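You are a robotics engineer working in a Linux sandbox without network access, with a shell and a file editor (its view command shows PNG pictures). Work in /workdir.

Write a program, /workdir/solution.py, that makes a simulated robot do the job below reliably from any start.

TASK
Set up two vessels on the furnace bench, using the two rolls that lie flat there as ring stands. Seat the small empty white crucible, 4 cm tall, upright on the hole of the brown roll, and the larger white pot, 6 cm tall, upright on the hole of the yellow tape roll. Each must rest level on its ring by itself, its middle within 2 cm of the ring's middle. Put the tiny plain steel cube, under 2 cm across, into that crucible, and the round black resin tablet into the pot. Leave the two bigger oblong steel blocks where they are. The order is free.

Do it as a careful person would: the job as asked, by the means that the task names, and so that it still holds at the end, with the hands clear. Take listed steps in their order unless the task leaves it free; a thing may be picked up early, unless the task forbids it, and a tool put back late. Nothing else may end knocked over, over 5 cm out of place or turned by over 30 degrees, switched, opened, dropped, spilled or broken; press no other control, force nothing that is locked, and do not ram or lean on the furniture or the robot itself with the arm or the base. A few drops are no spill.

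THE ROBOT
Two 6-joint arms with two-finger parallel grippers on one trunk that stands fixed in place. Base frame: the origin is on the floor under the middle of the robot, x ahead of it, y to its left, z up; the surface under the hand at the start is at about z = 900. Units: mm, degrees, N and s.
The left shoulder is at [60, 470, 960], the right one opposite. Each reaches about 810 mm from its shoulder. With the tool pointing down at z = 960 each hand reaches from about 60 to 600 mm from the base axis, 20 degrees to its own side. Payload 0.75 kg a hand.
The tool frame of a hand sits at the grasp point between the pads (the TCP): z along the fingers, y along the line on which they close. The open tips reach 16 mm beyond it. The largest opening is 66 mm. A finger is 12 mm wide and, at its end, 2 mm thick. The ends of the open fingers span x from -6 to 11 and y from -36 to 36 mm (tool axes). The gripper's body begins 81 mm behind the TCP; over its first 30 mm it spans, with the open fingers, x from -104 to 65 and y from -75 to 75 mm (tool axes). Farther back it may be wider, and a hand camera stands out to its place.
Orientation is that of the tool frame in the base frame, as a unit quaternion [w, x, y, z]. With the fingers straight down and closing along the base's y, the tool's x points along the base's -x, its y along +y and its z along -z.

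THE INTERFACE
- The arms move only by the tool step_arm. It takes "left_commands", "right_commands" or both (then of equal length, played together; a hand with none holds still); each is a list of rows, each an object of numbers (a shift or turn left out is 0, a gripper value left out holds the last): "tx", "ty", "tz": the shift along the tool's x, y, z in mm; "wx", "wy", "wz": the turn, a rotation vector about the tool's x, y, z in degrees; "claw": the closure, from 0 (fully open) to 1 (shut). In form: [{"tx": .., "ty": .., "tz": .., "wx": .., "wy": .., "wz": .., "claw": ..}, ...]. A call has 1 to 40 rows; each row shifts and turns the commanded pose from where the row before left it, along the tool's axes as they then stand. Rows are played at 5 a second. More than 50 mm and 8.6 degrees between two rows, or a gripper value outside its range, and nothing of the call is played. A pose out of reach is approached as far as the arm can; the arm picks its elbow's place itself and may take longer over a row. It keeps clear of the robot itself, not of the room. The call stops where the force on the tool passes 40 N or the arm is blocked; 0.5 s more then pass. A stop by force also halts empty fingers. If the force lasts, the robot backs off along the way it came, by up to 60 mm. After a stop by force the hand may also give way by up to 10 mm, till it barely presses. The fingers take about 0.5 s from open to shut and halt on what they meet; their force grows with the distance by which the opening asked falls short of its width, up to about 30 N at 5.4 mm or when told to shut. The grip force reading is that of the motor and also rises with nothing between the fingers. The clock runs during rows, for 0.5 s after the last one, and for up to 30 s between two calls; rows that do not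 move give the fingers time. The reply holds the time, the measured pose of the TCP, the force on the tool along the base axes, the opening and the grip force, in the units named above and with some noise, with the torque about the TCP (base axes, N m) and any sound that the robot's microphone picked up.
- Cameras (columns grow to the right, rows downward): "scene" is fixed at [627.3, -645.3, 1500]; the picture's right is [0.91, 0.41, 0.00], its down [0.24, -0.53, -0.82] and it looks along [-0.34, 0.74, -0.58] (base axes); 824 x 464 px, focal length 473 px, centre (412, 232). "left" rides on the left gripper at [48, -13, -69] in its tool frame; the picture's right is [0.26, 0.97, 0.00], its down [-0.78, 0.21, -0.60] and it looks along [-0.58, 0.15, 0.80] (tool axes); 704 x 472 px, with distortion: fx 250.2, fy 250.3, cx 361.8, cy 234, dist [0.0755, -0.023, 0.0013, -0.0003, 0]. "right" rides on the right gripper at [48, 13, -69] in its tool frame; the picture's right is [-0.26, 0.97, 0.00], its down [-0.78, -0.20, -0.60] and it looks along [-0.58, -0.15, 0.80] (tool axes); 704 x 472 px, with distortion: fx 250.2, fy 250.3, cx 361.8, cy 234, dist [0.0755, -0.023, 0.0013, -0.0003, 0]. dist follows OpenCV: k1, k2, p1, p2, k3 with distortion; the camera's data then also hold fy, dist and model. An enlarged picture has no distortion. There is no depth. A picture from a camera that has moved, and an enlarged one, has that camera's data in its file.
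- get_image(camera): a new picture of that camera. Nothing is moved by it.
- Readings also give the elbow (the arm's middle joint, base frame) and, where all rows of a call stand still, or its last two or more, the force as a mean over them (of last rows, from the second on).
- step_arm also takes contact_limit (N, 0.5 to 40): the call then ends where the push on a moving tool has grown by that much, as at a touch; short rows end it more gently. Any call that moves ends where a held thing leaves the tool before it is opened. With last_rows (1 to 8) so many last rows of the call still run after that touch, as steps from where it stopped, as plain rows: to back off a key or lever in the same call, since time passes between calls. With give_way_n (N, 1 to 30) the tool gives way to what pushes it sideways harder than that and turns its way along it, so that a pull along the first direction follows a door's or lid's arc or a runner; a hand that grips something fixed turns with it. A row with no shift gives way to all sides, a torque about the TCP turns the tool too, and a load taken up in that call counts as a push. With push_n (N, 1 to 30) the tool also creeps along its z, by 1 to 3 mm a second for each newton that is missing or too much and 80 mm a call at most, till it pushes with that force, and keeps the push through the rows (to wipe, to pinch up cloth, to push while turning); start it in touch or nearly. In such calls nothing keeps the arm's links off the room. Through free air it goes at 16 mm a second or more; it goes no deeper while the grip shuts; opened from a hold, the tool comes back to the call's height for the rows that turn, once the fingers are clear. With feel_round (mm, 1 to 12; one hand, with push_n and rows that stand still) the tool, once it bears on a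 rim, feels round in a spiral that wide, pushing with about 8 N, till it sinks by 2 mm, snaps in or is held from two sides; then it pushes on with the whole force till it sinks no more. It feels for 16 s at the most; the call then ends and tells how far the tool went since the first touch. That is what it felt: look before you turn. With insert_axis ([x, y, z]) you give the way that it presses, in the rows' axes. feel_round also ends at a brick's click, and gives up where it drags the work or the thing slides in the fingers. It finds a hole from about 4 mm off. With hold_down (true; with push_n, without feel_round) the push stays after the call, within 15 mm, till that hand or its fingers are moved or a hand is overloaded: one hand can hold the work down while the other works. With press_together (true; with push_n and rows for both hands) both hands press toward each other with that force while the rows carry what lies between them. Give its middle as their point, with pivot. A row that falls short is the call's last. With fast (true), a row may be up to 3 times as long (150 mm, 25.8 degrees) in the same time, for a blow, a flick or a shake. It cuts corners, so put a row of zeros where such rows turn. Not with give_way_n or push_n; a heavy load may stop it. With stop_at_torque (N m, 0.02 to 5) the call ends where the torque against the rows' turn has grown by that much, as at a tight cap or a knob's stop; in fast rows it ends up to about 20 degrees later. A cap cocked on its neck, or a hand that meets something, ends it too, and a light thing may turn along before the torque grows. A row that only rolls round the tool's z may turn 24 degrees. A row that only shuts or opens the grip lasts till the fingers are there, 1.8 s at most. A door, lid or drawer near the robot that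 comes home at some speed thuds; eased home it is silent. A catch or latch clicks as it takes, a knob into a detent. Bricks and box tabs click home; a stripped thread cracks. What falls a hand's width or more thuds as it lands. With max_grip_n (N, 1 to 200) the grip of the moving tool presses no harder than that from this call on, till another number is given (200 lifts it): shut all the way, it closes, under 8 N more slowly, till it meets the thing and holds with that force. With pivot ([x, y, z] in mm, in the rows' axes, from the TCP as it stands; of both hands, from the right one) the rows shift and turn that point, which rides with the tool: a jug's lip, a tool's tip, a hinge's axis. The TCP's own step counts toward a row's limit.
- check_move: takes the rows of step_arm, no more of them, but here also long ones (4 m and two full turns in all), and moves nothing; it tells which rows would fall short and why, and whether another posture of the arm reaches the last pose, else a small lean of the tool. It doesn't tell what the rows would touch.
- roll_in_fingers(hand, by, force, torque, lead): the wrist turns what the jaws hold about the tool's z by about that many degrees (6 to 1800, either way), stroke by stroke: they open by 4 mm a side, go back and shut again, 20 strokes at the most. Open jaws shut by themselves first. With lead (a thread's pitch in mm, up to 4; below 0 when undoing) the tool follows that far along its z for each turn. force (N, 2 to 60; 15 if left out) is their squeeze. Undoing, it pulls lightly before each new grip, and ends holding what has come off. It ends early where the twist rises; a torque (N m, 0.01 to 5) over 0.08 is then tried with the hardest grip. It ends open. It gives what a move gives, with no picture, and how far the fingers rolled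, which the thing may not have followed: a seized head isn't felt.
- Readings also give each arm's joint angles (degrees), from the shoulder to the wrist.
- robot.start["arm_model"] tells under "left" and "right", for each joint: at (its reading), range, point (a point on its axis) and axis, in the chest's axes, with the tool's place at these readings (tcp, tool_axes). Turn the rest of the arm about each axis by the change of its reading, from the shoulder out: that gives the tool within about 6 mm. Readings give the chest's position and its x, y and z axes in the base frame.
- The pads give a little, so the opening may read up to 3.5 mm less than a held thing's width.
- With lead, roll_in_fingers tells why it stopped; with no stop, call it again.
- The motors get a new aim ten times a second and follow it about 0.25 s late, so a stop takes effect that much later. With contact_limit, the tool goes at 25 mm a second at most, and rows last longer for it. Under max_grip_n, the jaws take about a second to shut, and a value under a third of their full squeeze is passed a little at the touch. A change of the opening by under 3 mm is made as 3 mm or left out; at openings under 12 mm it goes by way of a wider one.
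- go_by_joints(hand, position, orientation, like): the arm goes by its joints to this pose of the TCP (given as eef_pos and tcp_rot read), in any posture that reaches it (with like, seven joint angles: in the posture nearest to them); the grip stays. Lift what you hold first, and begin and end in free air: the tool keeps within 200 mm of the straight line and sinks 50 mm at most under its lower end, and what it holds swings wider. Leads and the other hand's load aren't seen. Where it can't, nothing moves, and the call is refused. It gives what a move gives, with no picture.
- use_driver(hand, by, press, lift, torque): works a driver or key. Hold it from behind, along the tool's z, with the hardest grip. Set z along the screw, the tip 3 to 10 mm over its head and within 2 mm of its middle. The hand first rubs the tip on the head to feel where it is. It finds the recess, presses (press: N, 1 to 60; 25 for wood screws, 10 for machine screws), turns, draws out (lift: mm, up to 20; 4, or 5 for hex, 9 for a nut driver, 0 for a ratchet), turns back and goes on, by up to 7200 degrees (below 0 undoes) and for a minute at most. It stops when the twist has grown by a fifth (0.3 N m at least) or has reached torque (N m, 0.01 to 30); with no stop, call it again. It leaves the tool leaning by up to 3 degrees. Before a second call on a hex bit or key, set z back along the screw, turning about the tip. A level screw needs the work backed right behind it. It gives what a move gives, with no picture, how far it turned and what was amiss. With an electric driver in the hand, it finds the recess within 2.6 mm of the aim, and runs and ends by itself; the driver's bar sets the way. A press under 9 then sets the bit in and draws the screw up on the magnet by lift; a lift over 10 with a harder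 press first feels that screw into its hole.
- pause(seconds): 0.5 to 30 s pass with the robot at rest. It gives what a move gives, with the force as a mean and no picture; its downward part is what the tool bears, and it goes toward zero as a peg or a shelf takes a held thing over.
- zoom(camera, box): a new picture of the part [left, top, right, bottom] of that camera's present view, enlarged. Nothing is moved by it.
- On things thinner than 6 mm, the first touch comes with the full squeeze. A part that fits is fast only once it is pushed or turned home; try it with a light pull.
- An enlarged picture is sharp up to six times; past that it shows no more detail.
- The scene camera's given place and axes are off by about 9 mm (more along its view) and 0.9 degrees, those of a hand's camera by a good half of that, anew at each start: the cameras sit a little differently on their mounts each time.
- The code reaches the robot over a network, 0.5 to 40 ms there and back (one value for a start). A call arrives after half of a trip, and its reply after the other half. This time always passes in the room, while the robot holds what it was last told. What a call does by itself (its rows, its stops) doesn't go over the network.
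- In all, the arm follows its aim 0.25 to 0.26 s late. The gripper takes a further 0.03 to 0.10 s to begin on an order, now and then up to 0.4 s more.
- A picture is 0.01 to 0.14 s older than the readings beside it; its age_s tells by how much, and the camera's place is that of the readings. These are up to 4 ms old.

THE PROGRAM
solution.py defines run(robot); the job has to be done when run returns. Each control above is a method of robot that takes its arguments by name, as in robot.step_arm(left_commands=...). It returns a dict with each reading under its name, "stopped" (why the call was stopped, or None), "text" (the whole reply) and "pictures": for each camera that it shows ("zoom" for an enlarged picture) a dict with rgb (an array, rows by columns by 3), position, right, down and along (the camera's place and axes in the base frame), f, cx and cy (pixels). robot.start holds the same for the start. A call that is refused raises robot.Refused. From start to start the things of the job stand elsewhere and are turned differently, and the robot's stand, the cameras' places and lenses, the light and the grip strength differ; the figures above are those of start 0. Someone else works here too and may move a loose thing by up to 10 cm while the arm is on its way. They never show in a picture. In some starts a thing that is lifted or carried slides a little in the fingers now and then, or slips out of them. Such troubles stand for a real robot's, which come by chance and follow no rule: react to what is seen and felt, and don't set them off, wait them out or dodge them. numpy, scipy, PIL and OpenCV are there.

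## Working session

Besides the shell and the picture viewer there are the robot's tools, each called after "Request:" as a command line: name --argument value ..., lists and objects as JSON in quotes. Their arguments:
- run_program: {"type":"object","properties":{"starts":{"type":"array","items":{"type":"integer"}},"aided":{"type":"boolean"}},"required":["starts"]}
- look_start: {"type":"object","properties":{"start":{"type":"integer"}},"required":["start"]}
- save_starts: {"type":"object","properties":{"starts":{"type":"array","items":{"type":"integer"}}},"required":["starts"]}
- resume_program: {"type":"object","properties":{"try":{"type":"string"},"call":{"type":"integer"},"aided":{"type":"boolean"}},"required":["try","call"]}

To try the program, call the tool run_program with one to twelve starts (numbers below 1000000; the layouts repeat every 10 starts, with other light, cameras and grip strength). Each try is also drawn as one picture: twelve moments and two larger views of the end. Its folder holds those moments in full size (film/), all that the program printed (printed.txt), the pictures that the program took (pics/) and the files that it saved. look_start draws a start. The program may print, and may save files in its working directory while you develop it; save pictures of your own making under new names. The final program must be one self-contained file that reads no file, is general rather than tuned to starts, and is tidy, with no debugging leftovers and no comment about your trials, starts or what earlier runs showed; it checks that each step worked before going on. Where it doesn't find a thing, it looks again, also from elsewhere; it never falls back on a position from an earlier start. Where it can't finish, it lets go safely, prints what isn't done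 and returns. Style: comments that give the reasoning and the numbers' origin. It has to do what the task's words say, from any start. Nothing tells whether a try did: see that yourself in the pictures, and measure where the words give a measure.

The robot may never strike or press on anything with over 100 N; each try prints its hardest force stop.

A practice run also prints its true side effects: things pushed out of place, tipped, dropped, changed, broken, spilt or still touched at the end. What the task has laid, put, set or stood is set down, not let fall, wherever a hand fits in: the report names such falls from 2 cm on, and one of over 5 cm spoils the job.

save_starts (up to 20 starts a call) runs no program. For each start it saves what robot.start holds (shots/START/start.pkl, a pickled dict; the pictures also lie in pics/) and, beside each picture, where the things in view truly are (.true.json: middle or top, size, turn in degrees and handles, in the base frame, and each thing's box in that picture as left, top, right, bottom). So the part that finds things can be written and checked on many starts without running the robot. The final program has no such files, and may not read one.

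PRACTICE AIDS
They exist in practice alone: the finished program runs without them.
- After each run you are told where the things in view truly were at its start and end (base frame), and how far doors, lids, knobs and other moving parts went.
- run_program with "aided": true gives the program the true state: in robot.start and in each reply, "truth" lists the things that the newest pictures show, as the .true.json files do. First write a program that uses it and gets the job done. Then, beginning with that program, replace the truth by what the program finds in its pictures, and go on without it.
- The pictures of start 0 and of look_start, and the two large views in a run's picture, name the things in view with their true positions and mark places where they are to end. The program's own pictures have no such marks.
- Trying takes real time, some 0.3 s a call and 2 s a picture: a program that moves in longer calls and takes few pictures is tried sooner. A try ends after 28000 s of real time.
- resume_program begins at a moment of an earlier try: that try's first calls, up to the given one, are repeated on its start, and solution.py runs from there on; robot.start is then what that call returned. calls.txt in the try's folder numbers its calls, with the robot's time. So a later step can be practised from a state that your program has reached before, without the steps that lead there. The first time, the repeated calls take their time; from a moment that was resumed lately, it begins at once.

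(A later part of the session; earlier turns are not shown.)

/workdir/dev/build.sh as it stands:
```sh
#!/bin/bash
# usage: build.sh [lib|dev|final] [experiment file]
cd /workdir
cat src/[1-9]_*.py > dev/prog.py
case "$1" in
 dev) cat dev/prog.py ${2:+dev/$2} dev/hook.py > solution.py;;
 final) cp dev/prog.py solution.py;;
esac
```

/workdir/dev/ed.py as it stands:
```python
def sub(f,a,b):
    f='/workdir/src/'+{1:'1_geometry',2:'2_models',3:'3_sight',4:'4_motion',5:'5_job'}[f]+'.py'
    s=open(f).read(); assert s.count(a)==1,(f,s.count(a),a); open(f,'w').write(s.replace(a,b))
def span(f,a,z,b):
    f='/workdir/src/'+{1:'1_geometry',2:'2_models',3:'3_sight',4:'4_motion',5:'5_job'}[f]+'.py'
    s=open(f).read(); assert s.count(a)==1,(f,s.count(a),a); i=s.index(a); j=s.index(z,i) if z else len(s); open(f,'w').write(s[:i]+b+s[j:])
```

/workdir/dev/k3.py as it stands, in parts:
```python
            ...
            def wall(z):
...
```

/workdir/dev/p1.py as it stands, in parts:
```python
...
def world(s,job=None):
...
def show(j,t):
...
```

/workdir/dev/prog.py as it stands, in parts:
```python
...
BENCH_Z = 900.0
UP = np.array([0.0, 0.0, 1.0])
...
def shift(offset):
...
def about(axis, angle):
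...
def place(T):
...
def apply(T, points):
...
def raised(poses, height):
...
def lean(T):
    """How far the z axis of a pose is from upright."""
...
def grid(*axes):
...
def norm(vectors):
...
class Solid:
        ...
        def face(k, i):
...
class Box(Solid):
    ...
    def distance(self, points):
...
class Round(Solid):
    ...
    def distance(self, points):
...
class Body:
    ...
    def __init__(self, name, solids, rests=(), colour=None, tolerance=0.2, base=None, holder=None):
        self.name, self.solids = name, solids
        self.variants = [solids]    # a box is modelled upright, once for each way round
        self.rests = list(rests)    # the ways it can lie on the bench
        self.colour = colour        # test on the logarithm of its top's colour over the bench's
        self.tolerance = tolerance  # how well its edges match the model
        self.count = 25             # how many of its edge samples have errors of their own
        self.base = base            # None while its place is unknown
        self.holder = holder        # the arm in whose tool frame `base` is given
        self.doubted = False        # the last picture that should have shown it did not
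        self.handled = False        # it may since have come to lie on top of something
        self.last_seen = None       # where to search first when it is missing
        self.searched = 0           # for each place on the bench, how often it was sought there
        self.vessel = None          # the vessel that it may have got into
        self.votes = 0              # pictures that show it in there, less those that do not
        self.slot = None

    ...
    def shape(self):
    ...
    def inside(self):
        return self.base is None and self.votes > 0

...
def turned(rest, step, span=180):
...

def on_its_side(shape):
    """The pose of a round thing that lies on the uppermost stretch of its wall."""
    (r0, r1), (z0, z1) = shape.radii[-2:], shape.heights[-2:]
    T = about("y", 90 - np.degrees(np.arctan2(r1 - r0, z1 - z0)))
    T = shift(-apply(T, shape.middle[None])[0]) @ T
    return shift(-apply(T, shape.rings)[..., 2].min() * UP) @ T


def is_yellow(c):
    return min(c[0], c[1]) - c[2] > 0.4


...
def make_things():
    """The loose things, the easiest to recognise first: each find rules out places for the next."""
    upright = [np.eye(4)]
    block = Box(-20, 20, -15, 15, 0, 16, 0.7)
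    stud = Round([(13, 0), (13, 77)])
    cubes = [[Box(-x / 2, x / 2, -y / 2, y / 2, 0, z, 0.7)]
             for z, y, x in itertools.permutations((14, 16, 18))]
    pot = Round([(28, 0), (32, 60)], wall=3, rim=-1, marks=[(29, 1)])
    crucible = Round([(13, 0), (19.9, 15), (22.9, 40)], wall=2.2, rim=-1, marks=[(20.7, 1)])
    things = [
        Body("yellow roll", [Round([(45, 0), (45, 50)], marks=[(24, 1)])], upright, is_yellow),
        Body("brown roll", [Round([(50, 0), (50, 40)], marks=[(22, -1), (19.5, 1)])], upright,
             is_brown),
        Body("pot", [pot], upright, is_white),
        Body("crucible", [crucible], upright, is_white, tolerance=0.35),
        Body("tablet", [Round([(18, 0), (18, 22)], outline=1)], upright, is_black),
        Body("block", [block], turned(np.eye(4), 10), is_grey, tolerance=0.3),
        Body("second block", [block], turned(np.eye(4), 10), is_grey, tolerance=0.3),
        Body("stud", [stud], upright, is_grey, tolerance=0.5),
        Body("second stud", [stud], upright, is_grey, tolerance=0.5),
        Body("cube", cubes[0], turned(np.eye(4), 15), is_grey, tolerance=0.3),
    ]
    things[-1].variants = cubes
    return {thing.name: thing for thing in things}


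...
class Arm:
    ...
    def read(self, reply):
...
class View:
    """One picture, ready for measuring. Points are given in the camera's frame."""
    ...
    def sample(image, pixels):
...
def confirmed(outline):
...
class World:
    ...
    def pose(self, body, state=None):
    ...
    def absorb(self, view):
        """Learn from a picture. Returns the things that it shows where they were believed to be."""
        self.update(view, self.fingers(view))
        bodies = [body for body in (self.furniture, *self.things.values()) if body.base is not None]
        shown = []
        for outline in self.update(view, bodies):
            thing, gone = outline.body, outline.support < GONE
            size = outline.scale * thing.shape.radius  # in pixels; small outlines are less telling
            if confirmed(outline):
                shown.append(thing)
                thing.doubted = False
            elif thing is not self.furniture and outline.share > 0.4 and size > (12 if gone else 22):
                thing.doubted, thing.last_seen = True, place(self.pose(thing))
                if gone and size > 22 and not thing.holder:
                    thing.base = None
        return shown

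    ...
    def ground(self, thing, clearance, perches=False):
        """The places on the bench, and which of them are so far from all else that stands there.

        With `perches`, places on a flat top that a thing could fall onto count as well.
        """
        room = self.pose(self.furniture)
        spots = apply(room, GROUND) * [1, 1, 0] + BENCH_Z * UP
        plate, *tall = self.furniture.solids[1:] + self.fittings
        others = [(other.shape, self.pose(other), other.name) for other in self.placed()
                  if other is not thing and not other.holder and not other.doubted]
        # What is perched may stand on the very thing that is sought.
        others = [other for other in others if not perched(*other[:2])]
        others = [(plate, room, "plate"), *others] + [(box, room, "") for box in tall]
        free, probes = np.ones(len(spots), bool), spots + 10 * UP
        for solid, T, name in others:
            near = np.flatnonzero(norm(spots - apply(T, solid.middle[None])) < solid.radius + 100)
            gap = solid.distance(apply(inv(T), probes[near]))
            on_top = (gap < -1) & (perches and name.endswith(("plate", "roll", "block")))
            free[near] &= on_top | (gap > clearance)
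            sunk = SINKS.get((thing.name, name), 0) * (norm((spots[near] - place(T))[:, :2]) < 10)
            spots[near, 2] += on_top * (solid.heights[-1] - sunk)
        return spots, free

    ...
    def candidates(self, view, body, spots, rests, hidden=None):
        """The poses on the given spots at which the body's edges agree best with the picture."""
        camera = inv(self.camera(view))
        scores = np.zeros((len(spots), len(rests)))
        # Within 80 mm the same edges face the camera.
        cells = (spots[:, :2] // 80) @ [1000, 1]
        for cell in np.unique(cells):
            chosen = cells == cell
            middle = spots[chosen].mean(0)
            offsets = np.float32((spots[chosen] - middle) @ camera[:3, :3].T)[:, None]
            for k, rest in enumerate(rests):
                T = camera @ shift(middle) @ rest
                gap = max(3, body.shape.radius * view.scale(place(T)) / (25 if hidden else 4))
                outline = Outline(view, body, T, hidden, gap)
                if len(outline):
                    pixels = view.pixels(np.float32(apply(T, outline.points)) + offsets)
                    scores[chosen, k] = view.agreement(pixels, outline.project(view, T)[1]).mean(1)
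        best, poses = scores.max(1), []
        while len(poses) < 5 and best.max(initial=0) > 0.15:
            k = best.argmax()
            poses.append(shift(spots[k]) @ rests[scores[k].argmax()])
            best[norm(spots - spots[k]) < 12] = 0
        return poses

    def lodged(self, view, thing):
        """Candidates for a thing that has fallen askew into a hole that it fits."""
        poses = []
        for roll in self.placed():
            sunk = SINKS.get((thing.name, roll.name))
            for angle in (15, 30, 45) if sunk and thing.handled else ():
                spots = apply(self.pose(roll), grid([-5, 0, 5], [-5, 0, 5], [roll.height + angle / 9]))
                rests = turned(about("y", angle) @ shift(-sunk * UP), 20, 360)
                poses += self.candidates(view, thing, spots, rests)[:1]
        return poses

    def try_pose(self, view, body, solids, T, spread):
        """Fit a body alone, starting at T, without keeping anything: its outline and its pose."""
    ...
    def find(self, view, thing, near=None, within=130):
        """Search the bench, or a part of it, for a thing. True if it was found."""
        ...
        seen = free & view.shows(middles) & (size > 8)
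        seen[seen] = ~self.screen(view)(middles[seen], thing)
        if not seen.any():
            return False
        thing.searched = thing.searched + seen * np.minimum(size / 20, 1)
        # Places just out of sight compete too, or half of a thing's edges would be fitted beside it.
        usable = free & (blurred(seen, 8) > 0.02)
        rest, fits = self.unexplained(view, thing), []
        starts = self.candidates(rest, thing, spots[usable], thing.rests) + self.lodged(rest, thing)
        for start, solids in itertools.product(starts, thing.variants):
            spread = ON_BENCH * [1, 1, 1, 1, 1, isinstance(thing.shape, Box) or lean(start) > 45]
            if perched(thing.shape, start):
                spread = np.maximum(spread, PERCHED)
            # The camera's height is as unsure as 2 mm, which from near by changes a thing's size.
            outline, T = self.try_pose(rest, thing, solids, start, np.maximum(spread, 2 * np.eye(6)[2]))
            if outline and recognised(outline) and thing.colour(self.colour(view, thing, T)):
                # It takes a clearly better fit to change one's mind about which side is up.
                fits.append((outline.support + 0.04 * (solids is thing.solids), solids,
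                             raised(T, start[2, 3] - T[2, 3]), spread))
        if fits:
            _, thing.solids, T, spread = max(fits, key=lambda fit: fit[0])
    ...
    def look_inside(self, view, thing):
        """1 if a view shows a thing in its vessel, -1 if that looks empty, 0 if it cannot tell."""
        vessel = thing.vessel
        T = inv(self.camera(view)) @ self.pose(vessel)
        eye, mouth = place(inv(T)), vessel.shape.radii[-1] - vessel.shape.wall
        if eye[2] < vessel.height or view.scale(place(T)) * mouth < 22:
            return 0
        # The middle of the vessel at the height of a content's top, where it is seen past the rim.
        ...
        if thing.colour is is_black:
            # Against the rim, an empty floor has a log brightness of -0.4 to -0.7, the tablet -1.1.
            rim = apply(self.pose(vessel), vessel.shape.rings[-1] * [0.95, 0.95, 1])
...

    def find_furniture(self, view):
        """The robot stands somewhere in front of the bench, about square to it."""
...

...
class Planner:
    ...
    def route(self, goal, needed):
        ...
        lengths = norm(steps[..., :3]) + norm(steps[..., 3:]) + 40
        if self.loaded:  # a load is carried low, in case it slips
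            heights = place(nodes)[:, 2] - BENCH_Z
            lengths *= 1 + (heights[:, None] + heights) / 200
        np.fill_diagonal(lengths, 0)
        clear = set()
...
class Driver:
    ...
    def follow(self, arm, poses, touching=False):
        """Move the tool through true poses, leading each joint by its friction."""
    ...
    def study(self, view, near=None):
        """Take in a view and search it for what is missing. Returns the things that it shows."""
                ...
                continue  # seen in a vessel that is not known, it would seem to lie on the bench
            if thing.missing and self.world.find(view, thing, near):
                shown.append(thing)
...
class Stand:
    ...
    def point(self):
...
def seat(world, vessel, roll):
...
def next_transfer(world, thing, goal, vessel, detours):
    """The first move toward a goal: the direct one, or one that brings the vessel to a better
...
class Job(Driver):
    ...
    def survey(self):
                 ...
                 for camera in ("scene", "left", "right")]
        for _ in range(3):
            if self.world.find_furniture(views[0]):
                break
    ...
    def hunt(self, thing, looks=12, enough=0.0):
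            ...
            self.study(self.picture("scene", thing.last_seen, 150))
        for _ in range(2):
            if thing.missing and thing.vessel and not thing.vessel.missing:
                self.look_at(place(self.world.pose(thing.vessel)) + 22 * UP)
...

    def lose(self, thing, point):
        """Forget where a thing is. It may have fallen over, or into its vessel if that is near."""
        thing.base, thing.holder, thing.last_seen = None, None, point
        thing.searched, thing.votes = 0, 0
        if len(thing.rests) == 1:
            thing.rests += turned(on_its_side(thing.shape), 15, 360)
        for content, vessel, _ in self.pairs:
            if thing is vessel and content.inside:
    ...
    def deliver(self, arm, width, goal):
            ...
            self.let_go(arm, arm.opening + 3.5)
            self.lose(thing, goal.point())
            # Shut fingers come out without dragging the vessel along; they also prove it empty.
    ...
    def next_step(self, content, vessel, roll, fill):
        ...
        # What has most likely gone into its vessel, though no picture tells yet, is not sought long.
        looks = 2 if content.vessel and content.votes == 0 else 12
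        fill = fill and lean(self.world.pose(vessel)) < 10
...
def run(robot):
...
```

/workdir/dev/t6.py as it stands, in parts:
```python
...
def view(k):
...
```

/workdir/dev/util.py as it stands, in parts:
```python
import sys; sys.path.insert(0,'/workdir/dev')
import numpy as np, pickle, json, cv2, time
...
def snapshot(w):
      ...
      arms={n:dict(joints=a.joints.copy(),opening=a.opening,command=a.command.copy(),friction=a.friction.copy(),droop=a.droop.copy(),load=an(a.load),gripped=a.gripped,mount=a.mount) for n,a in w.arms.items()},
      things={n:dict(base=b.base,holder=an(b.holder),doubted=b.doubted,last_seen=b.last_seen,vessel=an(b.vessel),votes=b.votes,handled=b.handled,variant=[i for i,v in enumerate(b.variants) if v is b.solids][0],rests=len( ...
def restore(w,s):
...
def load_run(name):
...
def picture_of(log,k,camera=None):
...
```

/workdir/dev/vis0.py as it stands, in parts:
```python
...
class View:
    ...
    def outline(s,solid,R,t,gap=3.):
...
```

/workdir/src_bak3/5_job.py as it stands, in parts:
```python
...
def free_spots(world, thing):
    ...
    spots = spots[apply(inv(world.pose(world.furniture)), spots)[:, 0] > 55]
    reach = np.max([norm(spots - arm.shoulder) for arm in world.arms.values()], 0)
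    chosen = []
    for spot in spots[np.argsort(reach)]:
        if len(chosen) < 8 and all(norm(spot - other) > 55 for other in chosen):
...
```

View /tmp/m.png

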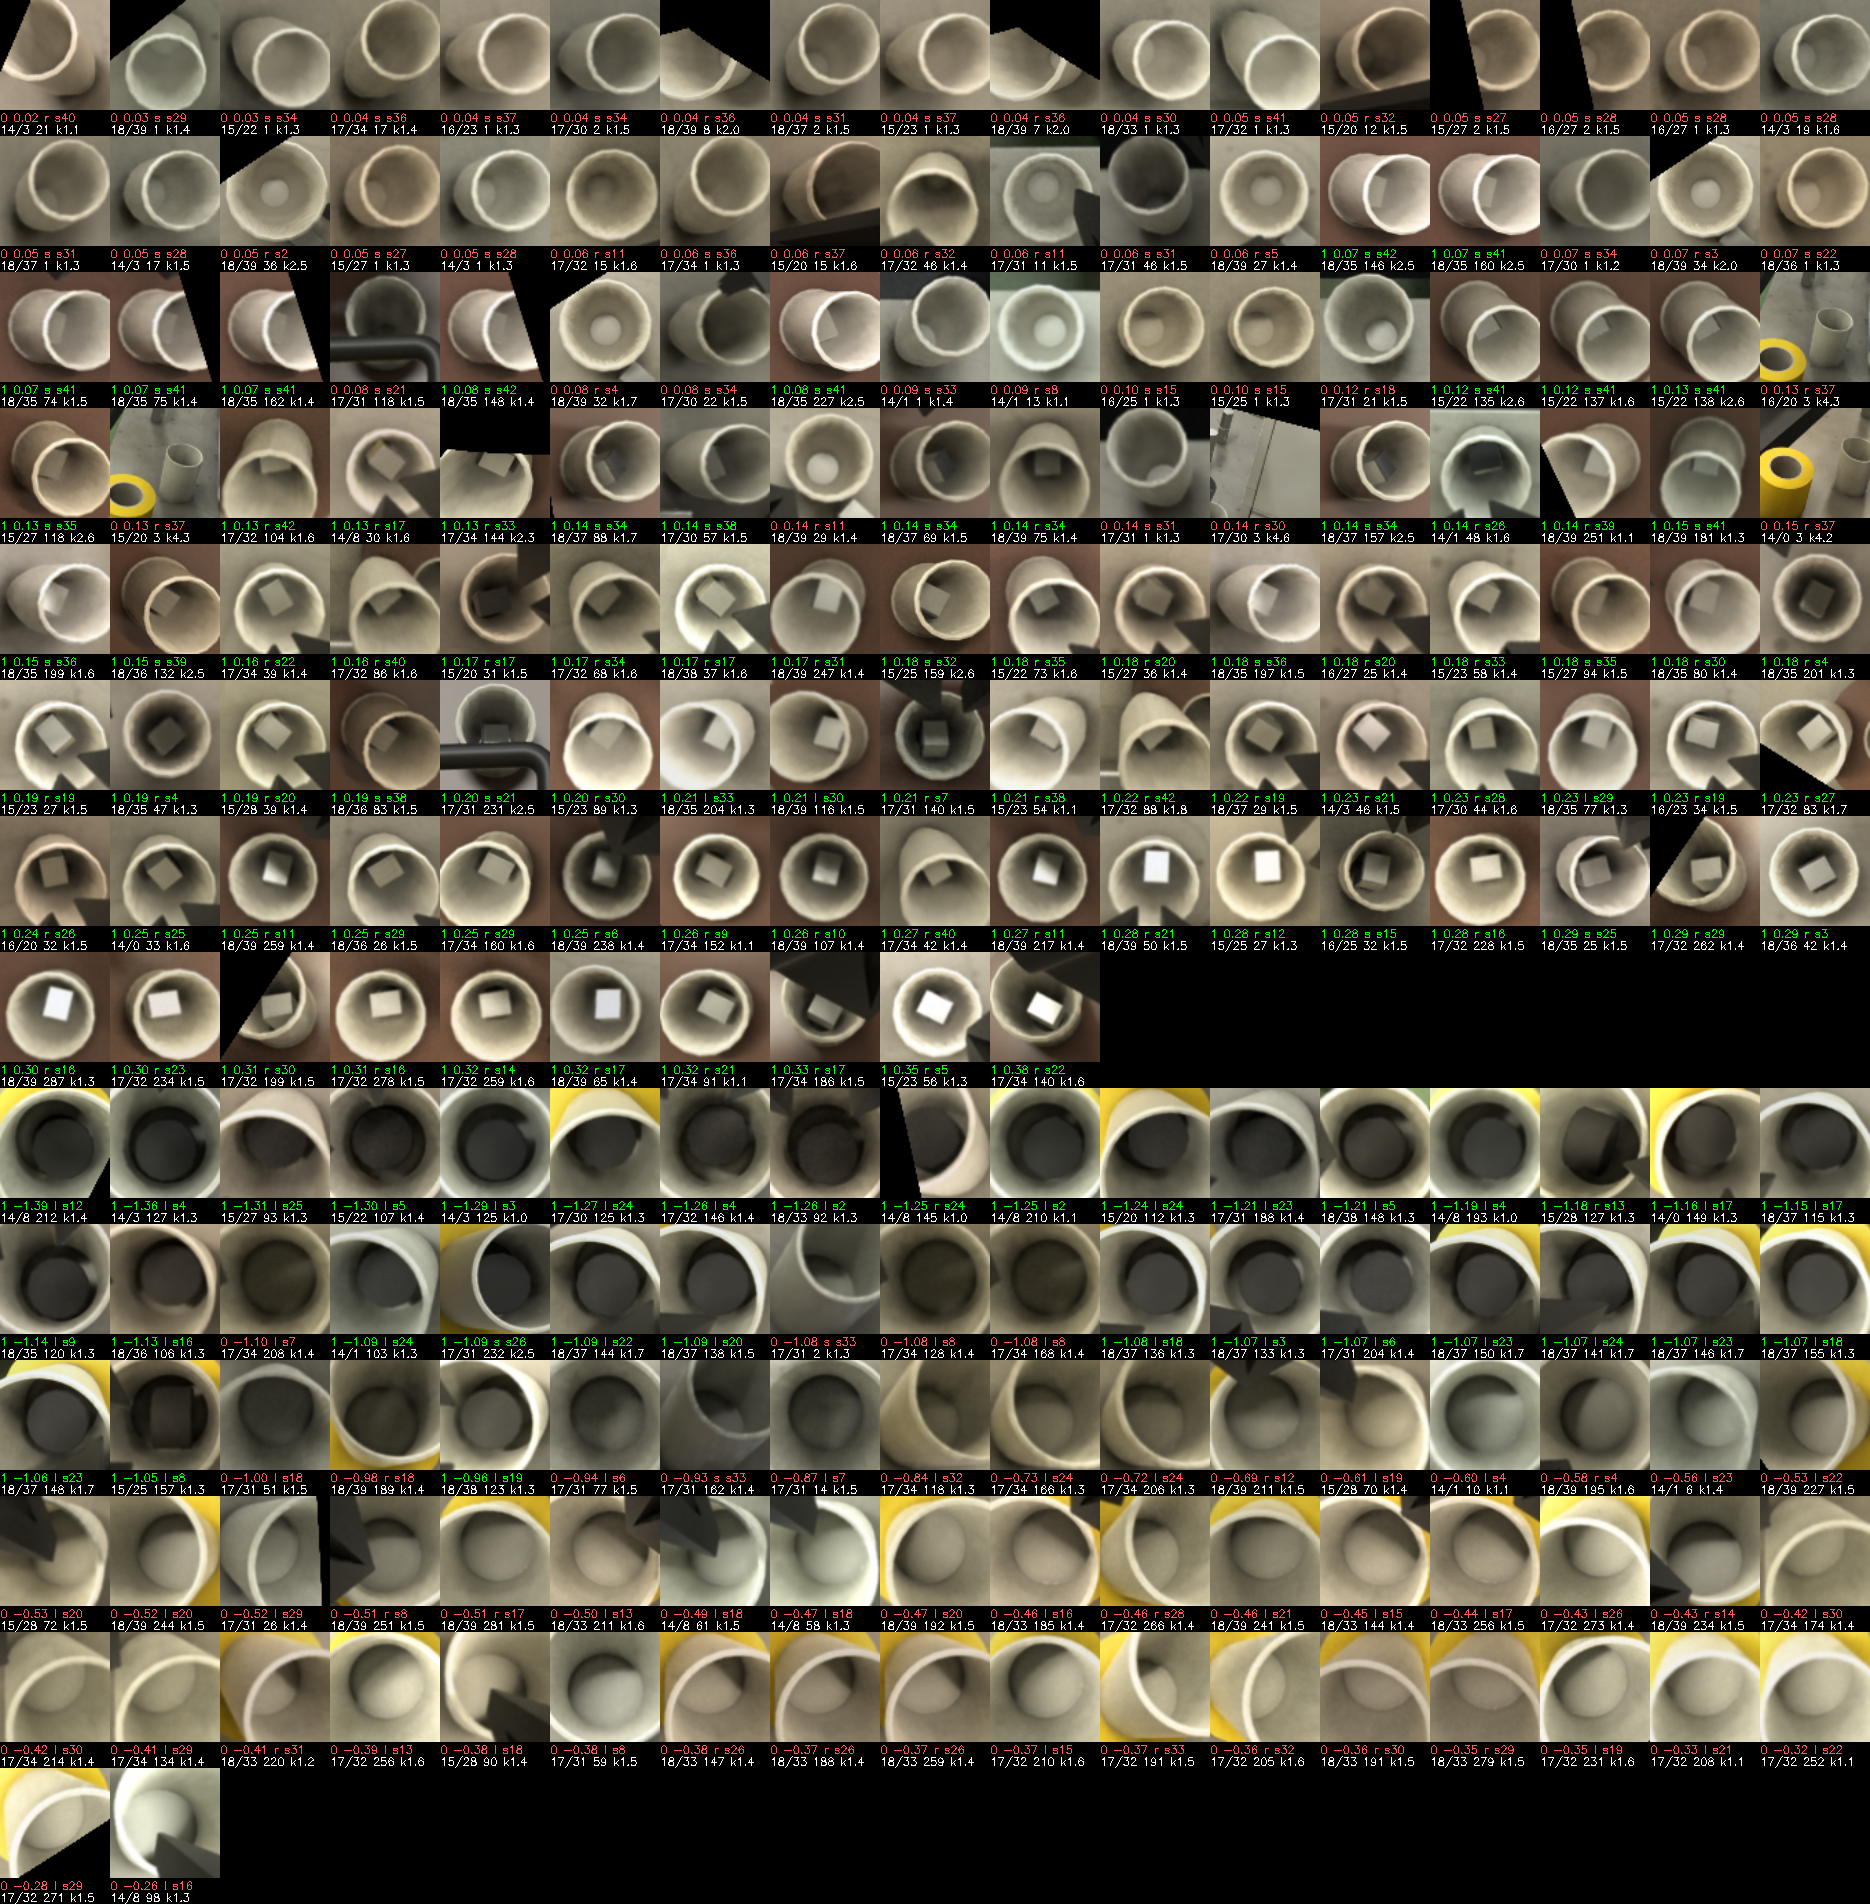

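```bash
cd /workdir/dev; export OMP_NUM_THREADS=1 OPENBLAS_NUM_THREADS=1; cat > /tmp/e4.py <<'EOF'
import sys; sys.path.insert(0,'/workdir/dev')
from ed import *
# fallen rests
span(2,'def on_its_side(shape):','def is_yellow','''def fallen(shape):
    """The poses of a round thing that lies on one of the stretches of its wall."""
    poses = []
    for slope in np.degrees(np.arctan2(np.diff(shape.radii), np.diff(shape.heights))):
        T = about("y", 90 - slope) @ shift(-shape.middle)
        poses += turned(raised(T, -apply(T, shape.rings)[..., 2].min()), 15, 360)
    return poses


''')
sub(2,'''        self.rests = list(rests)    # the ways it can lie on the bench
''','''        self.rests = list(rests)    # the ways it can lie on the bench,
        self.falls = []             # and further ones once it has gone missing
''')
sub(2,'''    things[-1].variants = cubes
    return {thing.name: thing for thing in things}
''','''    things = {thing.name: thing for thing in things}
    things["cube"].variants = cubes
    for name in ("pot", "crucible", "tablet"):
        things[name].falls = fallen(things[name].shape)
    return things
''')
sub(5,'''        if len(thing.rests) == 1:
            thing.rests += turned(on_its_side(thing.shape), 15, 360)
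''','')
sub(3,'''        starts = self.candidates(rest, thing, spots[usable], thing.rests) + self.lodged(rest, thing)
''','''        starts = self.candidates(rest, thing, spots[usable], thing.rests)
        if thing.last_seen is not None:
            starts += self.candidates(rest, thing, spots[usable], thing.falls)
            starts += self.lodged(rest, thing)
''')
sub(3,'''        best, poses = scores.max(1), []''','''        best, poses = scores.max(1, initial=0), []''')
sub(3,'if sunk and thing.handled else ():','if sunk else ():')
# perches
sub(3,'''        free, probes = np.ones(len(spots), bool), spots + 10 * UP
''','''        # The label on a block looks too much like the cube to search for that there.
        tops = ("plate", "roll") + ("block",) * isinstance(thing.shape, Round)
        free, probes = np.ones(len(spots), bool), spots + 10 * UP
''')
sub(3,'name.endswith(("plate", "roll", "block"))','name.endswith(tops)')
sub(3,'''            if confirmed(outline):
                shown.append(thing)''','''            if confirmed(outline) and (outline.share > 0.4 or not thing.doubted):
                shown.append(thing)''')
# votes
sub(2,'return self.base is None and self.votes > 0','return self.votes >= 2')
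sub(2,'''        self.votes = 0              # pictures that show it in there, less those that do not
''','''        self.votes = 0              # signs that it is in there, less those that it is not
''')
span(3,'''            # Against the rim, an empty floor''','''    def find_furniture''','''            # Against the rim, the tablet has a log brightness of -1 to -1.4. An empty floor has
            # -0.3 to -0.7, but comes near to the tablet in the hand's shadow.
            rim = apply(self.pose(vessel), vessel.shape.rings[-1] * [0.95, 0.95, 1])
            shade = np.median(view.sample(view.image, pixels), 0) - self.shade(view, rim, vessel)
            return int(shade.mean() < -1.0) - int(shade.mean() > -0.85)
        # An empty vessel is softly shaded, by under 0.1 a pixel. The cube's edges have 0.13 or
        # more, unless only its far side is seen against the wall.
        edges = np.percentile(view.sample(view.strength, pixels), 97)
        return int(edges > 0.125) - int(edges < 0.1 and keep.mean() > 0.65)

''')
span(4,'''            if thing.missing and self.world.find(view, thing, near):''',None,'''            vote = 0
            if (thing.missing or thing.inside) and thing.vessel in shown:
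                vote = self.world.look_inside(view, thing)
                thing.votes += vote
            if thing.inside:
                thing.base = None
            elif thing.missing and vote <= 0 and self.world.find(view, thing, near):
                shown.append(thing)
        return shown
''')
sub(5,'''    def lose(self, thing, point):
        """Forget where a thing is. It may have fallen over, or into its vessel if that is near."""
        thing.base, thing.holder, thing.last_seen = None, None, point
        thing.searched, thing.votes = 0, 0
''','''    def lose(self, thing, point, votes=0):
        """Forget where a thing is. It may have fallen into its vessel, if that is near."""
        thing.base, thing.holder, thing.last_seen = None, None, point
        thing.searched, thing.votes = 0, votes
''')
sub(5,'self.lose(thing, goal.point())','self.lose(thing, goal.point(), votes=1)')
sub(5,'if content.vessel and content.votes == 0 else 12','if content.vessel and content.votes >= 0 else 12')
sub(5,'''        for _ in range(2):
            if thing.missing and thing.vessel''','''        for _ in range(3):
            if thing.missing and thing.votes >= 0 and thing.vessel''')
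# keep loads away from the edge
sub(4,'''        if self.loaded:  # a load is carried low, in case it slips
            heights = place(nodes)[:, 2] - BENCH_Z
            lengths *= 1 + (heights[:, None] + heights) / 200
''','''        if self.loaded:  # a load is carried low and well back from the bench's edge
            inward, _, height = apply(self.obstacles[0][1], place(nodes)).T
            risk = height + 4 * np.maximum(70 - inward, 0)
            lengths *= 1 + (risk[:, None] + risk) / 200
''')
EOF
python3 /tmp/e4.py && ./build.sh lib; grep -n "thing.votes >= 0 and" ../src/5_job.py; sed -i 's/,rests=len(b.rests))/)/' util.py; cat > k6.py <<'EOF'
from util import *
import prog as P
from prog import *
import p1
for run,ks in(('018_start33',(18,20,22,23)),('018_start39',(65,)),('018_start35',(39,164))):
  log,snaps=load_run(run)
  R=type('R',(),{'start':log[0][2]}); j=P.Job(R); w=j.world; w.furniture.count=1
  for k,cam,pre,post,names in snaps:
    if k in ks:
        restore(w,pre); t0=time.time(); sh=j.study(View(cam,picture_of(log,k,cam))); print(run,k,cam,[(b.name,place(w.pose(b)).round(),round(lean(w.pose(b)))) for b in sh if b.name in('cube','crucible')],'votes',w.things['cube'].votes,'%.1fs'%(time.time()-t0))
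        if run.endswith('33') and not w.things['crucible'].missing:
            th=w.things['crucible']; t=next_transfer(w,th,seat(w,th,w.things['brown roll']),th,[])
            if t.arm: p1.show(j,t); print()
            else: print('no way')
EOF
python3 k6.py
```

```text
248:            if thing.missing and thing.votes >= 0 and thing.vessel and not thing.vessel.missing:
018_start33 18 scene [('crucible', array([ 451., -281.,  918.]), 83)] votes 0 1.9s
   crucible > brown roll right c 43 w 43 op 66  az  146 tilt -28 q [105. -32.  61. -87.] room 9.3 -> az   30 tilt  55 q [ 48. -21.  31.  26.]  
018_start33 20 right [('crucible', array([ 452., -281.,  918.]), 83)] votes 0 1.8s
   crucible > brown roll right c 43 w 43 op 66  az  144 tilt -28 q [104. -32.  62. -86.] room 9.3 -> az   30 tilt  55 q [ 48. -21.  31.  26.]  
018_start33 22 right [('crucible', array([ 451., -280.,  918.]), 83)] votes 0 1.8s
   crucible > brown roll right c 43 w 43 op 66  az  145 tilt -28 q [105. -32.  62. -86.] room 9.3 -> az   30 tilt  55 q [ 48. -21.  31.  26.]  
018_start33 23 scene [] votes 0 1.0s
018_start39 65 right [('crucible', array([ 378., -453.,  900.]), 0)] votes 1 2.0s
018_start35 39 scene [('crucible', array([475., -65., 900.]), 0)] votes 0 2.0s
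018_start35 164 left [('crucible', array([588.,  39., 925.]), 1)] votes -3 2.0s
```

```bash
cd /workdir; awk 'length>100 {print FILENAME": "FNR": "$0}' src/*.py; python3 -m pyflakes dev/prog.py 2>&1 | head; python3 - <<'EOF'
import ast,re,collections
s=open('/workdir/dev/prog.py').read(); t=ast.parse(s)
names=set()
for n in ast.walk(t):
    if isinstance(n,(ast.FunctionDef,ast.ClassDef)): names.add(n.name)
    if isinstance(n,ast.Name) and isinstance(n.ctx,ast.Store): names.add(n.id)
    if isinstance(n,ast.Attribute) and isinstance(n.ctx,ast.Store): names.add(n.attr)
    if isinstance(n,ast.arg): names.add(n.arg)
used=collections.Counter()
for n in ast.walk(t):
    if isinstance(n,ast.Name) and isinstance(n.ctx,ast.Load): used[n.id]+=1
    if isinstance(n,ast.Attribute) and isinstance(n.ctx,ast.Load): used[n.attr]+=1
print([n for n in names if not used[n]])
EOF
```

```text
src/1_geometry.py: 168:         edges += [(ring[i], ring[(i + 1) % n], top, face(levels - 2, i) if self.wall else top, polarity)
src/3_sight.py: 340:                 bodies = [outline.body for outline in trusted] if trusted is not outlines else bodies
src/3_sight.py: 369:             elif thing is not self.furniture and outline.share > 0.4 and size > (12 if gone else 22):
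src/3_sight.py: 446:                 spots = apply(self.pose(roll), grid([-5, 0, 5], [-5, 0, 5], [roll.height + angle / 9]))
src/3_sight.py: 503:         # Places just out of sight compete too, or half of a thing's edges would be fitted beside it.
src/3_sight.py: 515:             outline, T = self.try_pose(rest, thing, solids, start, np.maximum(spread, 2 * np.eye(6)[2]))
src/4_motion.py: 72:                 rough = solid.distance(apply(local[link], middle))[:, 0] - norm(cloud - middle).max()
src/4_motion.py: 191:         """Play joint commands. A last row stands still, so that the next picture is taken at rest."""
src/4_motion.py: 258:         """A new view, enlarged to `span` mm around a point if given; None if that is out of sight."""
src/5_job.py: 23:     """Raised, and from 10 mm on drawn back: at full stretch the arm needs no more reach up there."""
src/5_job.py: 70:         return place(self.world.pose(self.partner)) + self.height * UP if self.partner else self.spot
src/5_job.py: 157:         spot = spots[np.max([norm(spots - arm.shoulder) for arm in world.arms.values()], 0).argmin()]
src/5_job.py: 244:         """Look for a missing thing, till the odds of the best place left are no more than `enough`."""
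src/5_job.py: 284:                 near = vessel.base is None or norm((place(self.world.pose(vessel)) - point)[:2]) < 70
src/5_job.py: 487:         # What has most likely gone into its vessel, though no picture tells yet, is not sought long.
python3.13: No module named pyflakes
['run', '__len__', '__str__', '_']
```

```bash
cd /workdir/dev; cat > /tmp/e5.py <<'EOF'
import sys; sys.path.insert(0,'/workdir/dev')
from ed import *
sub(1,'''        edges += [(ring[i], ring[(i + 1) % n], top, face(levels - 2, i) if self.wall else top, polarity)
                  for ring, polarity in marks for i in range(n)]
''','''        beside = [face(levels - 2, i) if self.wall else top for i in range(n)]
        edges += [(ring[i], ring[(i + 1) % n], top, beside[i], polarity)
                  for ring, polarity in marks for i in range(n)]
''')
sub(3,'''                bodies = [outline.body for outline in trusted] if trusted is not outlines else bodies
''','''                if trusted is not outlines:
                    bodies = [outline.body for outline in trusted]
''')
sub(3,'''            size = outline.scale * thing.shape.radius  # in pixels; small outlines are less telling
            if confirmed(outline) and (outline.share > 0.4 or not thing.doubted):
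                shown.append(thing)
                thing.doubted = False
            elif thing is not self.furniture and outline.share > 0.4 and size > (12 if gone else 22):
''','''            size = outline.scale * thing.shape.radius  # in pixels; small outlines are less telling
            in_sight = outline.share > 0.4
            if confirmed(outline) and (in_sight or not thing.doubted):
                shown.append(thing)
                thing.doubted = False
            elif thing is not self.furniture and in_sight and size > (12 if gone else 22):
''')
sub(3,'''                spots = apply(self.pose(roll), grid([-5, 0, 5], [-5, 0, 5], [roll.height + angle / 9]))
''','''                height = roll.height + angle / 9  # leaning, it rides up on the hole's edge
                spots = apply(self.pose(roll), grid([-5, 0, 5], [-5, 0, 5], [height]))
''')
sub(3,"# Places just out of sight compete too, or half of a thing's edges would be fitted beside it.","# Places just out of sight compete too, or a thing there would be fitted beside itself.")
sub(3,'''            outline, T = self.try_pose(rest, thing, solids, start, np.maximum(spread, 2 * np.eye(6)[2]))
''','''            loose = np.maximum(spread, [0, 0, 2, 0, 0, 0])
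            outline, T = self.try_pose(rest, thing, solids, start, loose)
''')
sub(4,'''                rough = solid.distance(apply(local[link], middle))[:, 0] - norm(cloud - middle).max()
                near = rough - margin - own < gap
''','''                rough = solid.distance(apply(local[link], middle))[:, 0]
                near = rough - norm(cloud - middle).max() - margin - own < gap
''')
sub(4,'''"""Play joint commands. A last row stands still, so that the next picture is taken at rest."""''','''"""Play joint commands. A last row stands still, so the next picture is taken at rest."""''')
sub(4,'''"""A new view, enlarged to `span` mm around a point if given; None if that is out of sight."""''','''"""A new view; or one of `span` mm around a point, which is None if it is out of sight."""''')
sub(5,'''"""Raised, and from 10 mm on drawn back: at full stretch the arm needs no more reach up there."""''','''"""Raised, and from 10 mm on drawn back, so that an arm at full stretch can still follow."""''')
sub(5,'''        return place(self.world.pose(self.partner)) + self.height * UP if self.partner else self.spot
''','''        foot = place(self.world.pose(self.partner)) if self.partner else self.spot
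        return foot + self.height * UP
''')
sub(5,'''        spot = spots[np.max([norm(spots - arm.shoulder) for arm in world.arms.values()], 0).argmin()]
''','''        reach = np.max([norm(spots - arm.shoulder) for arm in world.arms.values()], 0)
        spot = spots[reach.argmin()]
''')
sub(5,'''"""Look for a missing thing, till the odds of the best place left are no more than `enough`."""''','''"""Look for a missing thing, while the odds of the best place left are over `enough`."""''')
sub(5,'''                near = vessel.base is None or norm((place(self.world.pose(vessel)) - point)[:2]) < 70
                content.vessel = vessel if near else None
''','''                at = point if vessel.base is None else place(self.world.pose(vessel))
                content.vessel = vessel if norm((at - point)[:2]) < 70 else None
''')
sub(5,"# What has most likely gone into its vessel, though no picture tells yet, is not sought long.","# What has most likely gone into its vessel, though unconfirmed, is not sought for long.")
EOF
python3 /tmp/e5.py && ./build.sh dev x_slip.py && awk 'length>100 {print FILENAME": "FNR": "$0}' ../src/*.py; python3 k6.py | cut -c1-120 | tail -4; grep -n "look_inside" hook.py | cut -c1-200
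```

```text
018_start33 23 scene [] votes 0 0.9s
018_start39 65 right [('crucible', array([ 378., -453.,  900.]), 0)] votes 1 1.8s
018_start35 39 scene [('crucible', array([475., -65., 900.]), 0)] votes 0 1.7s
018_start35 164 left [('crucible', array([588.,  39., 925.]), 1)] votes -3 2.1s
40:            if b.base is None and b.vessel in r and (w.look_inside(view,b) or not b.votes): tr('    INSIDE',n,w.look_inside(view,b),'votes',b.votes)
```

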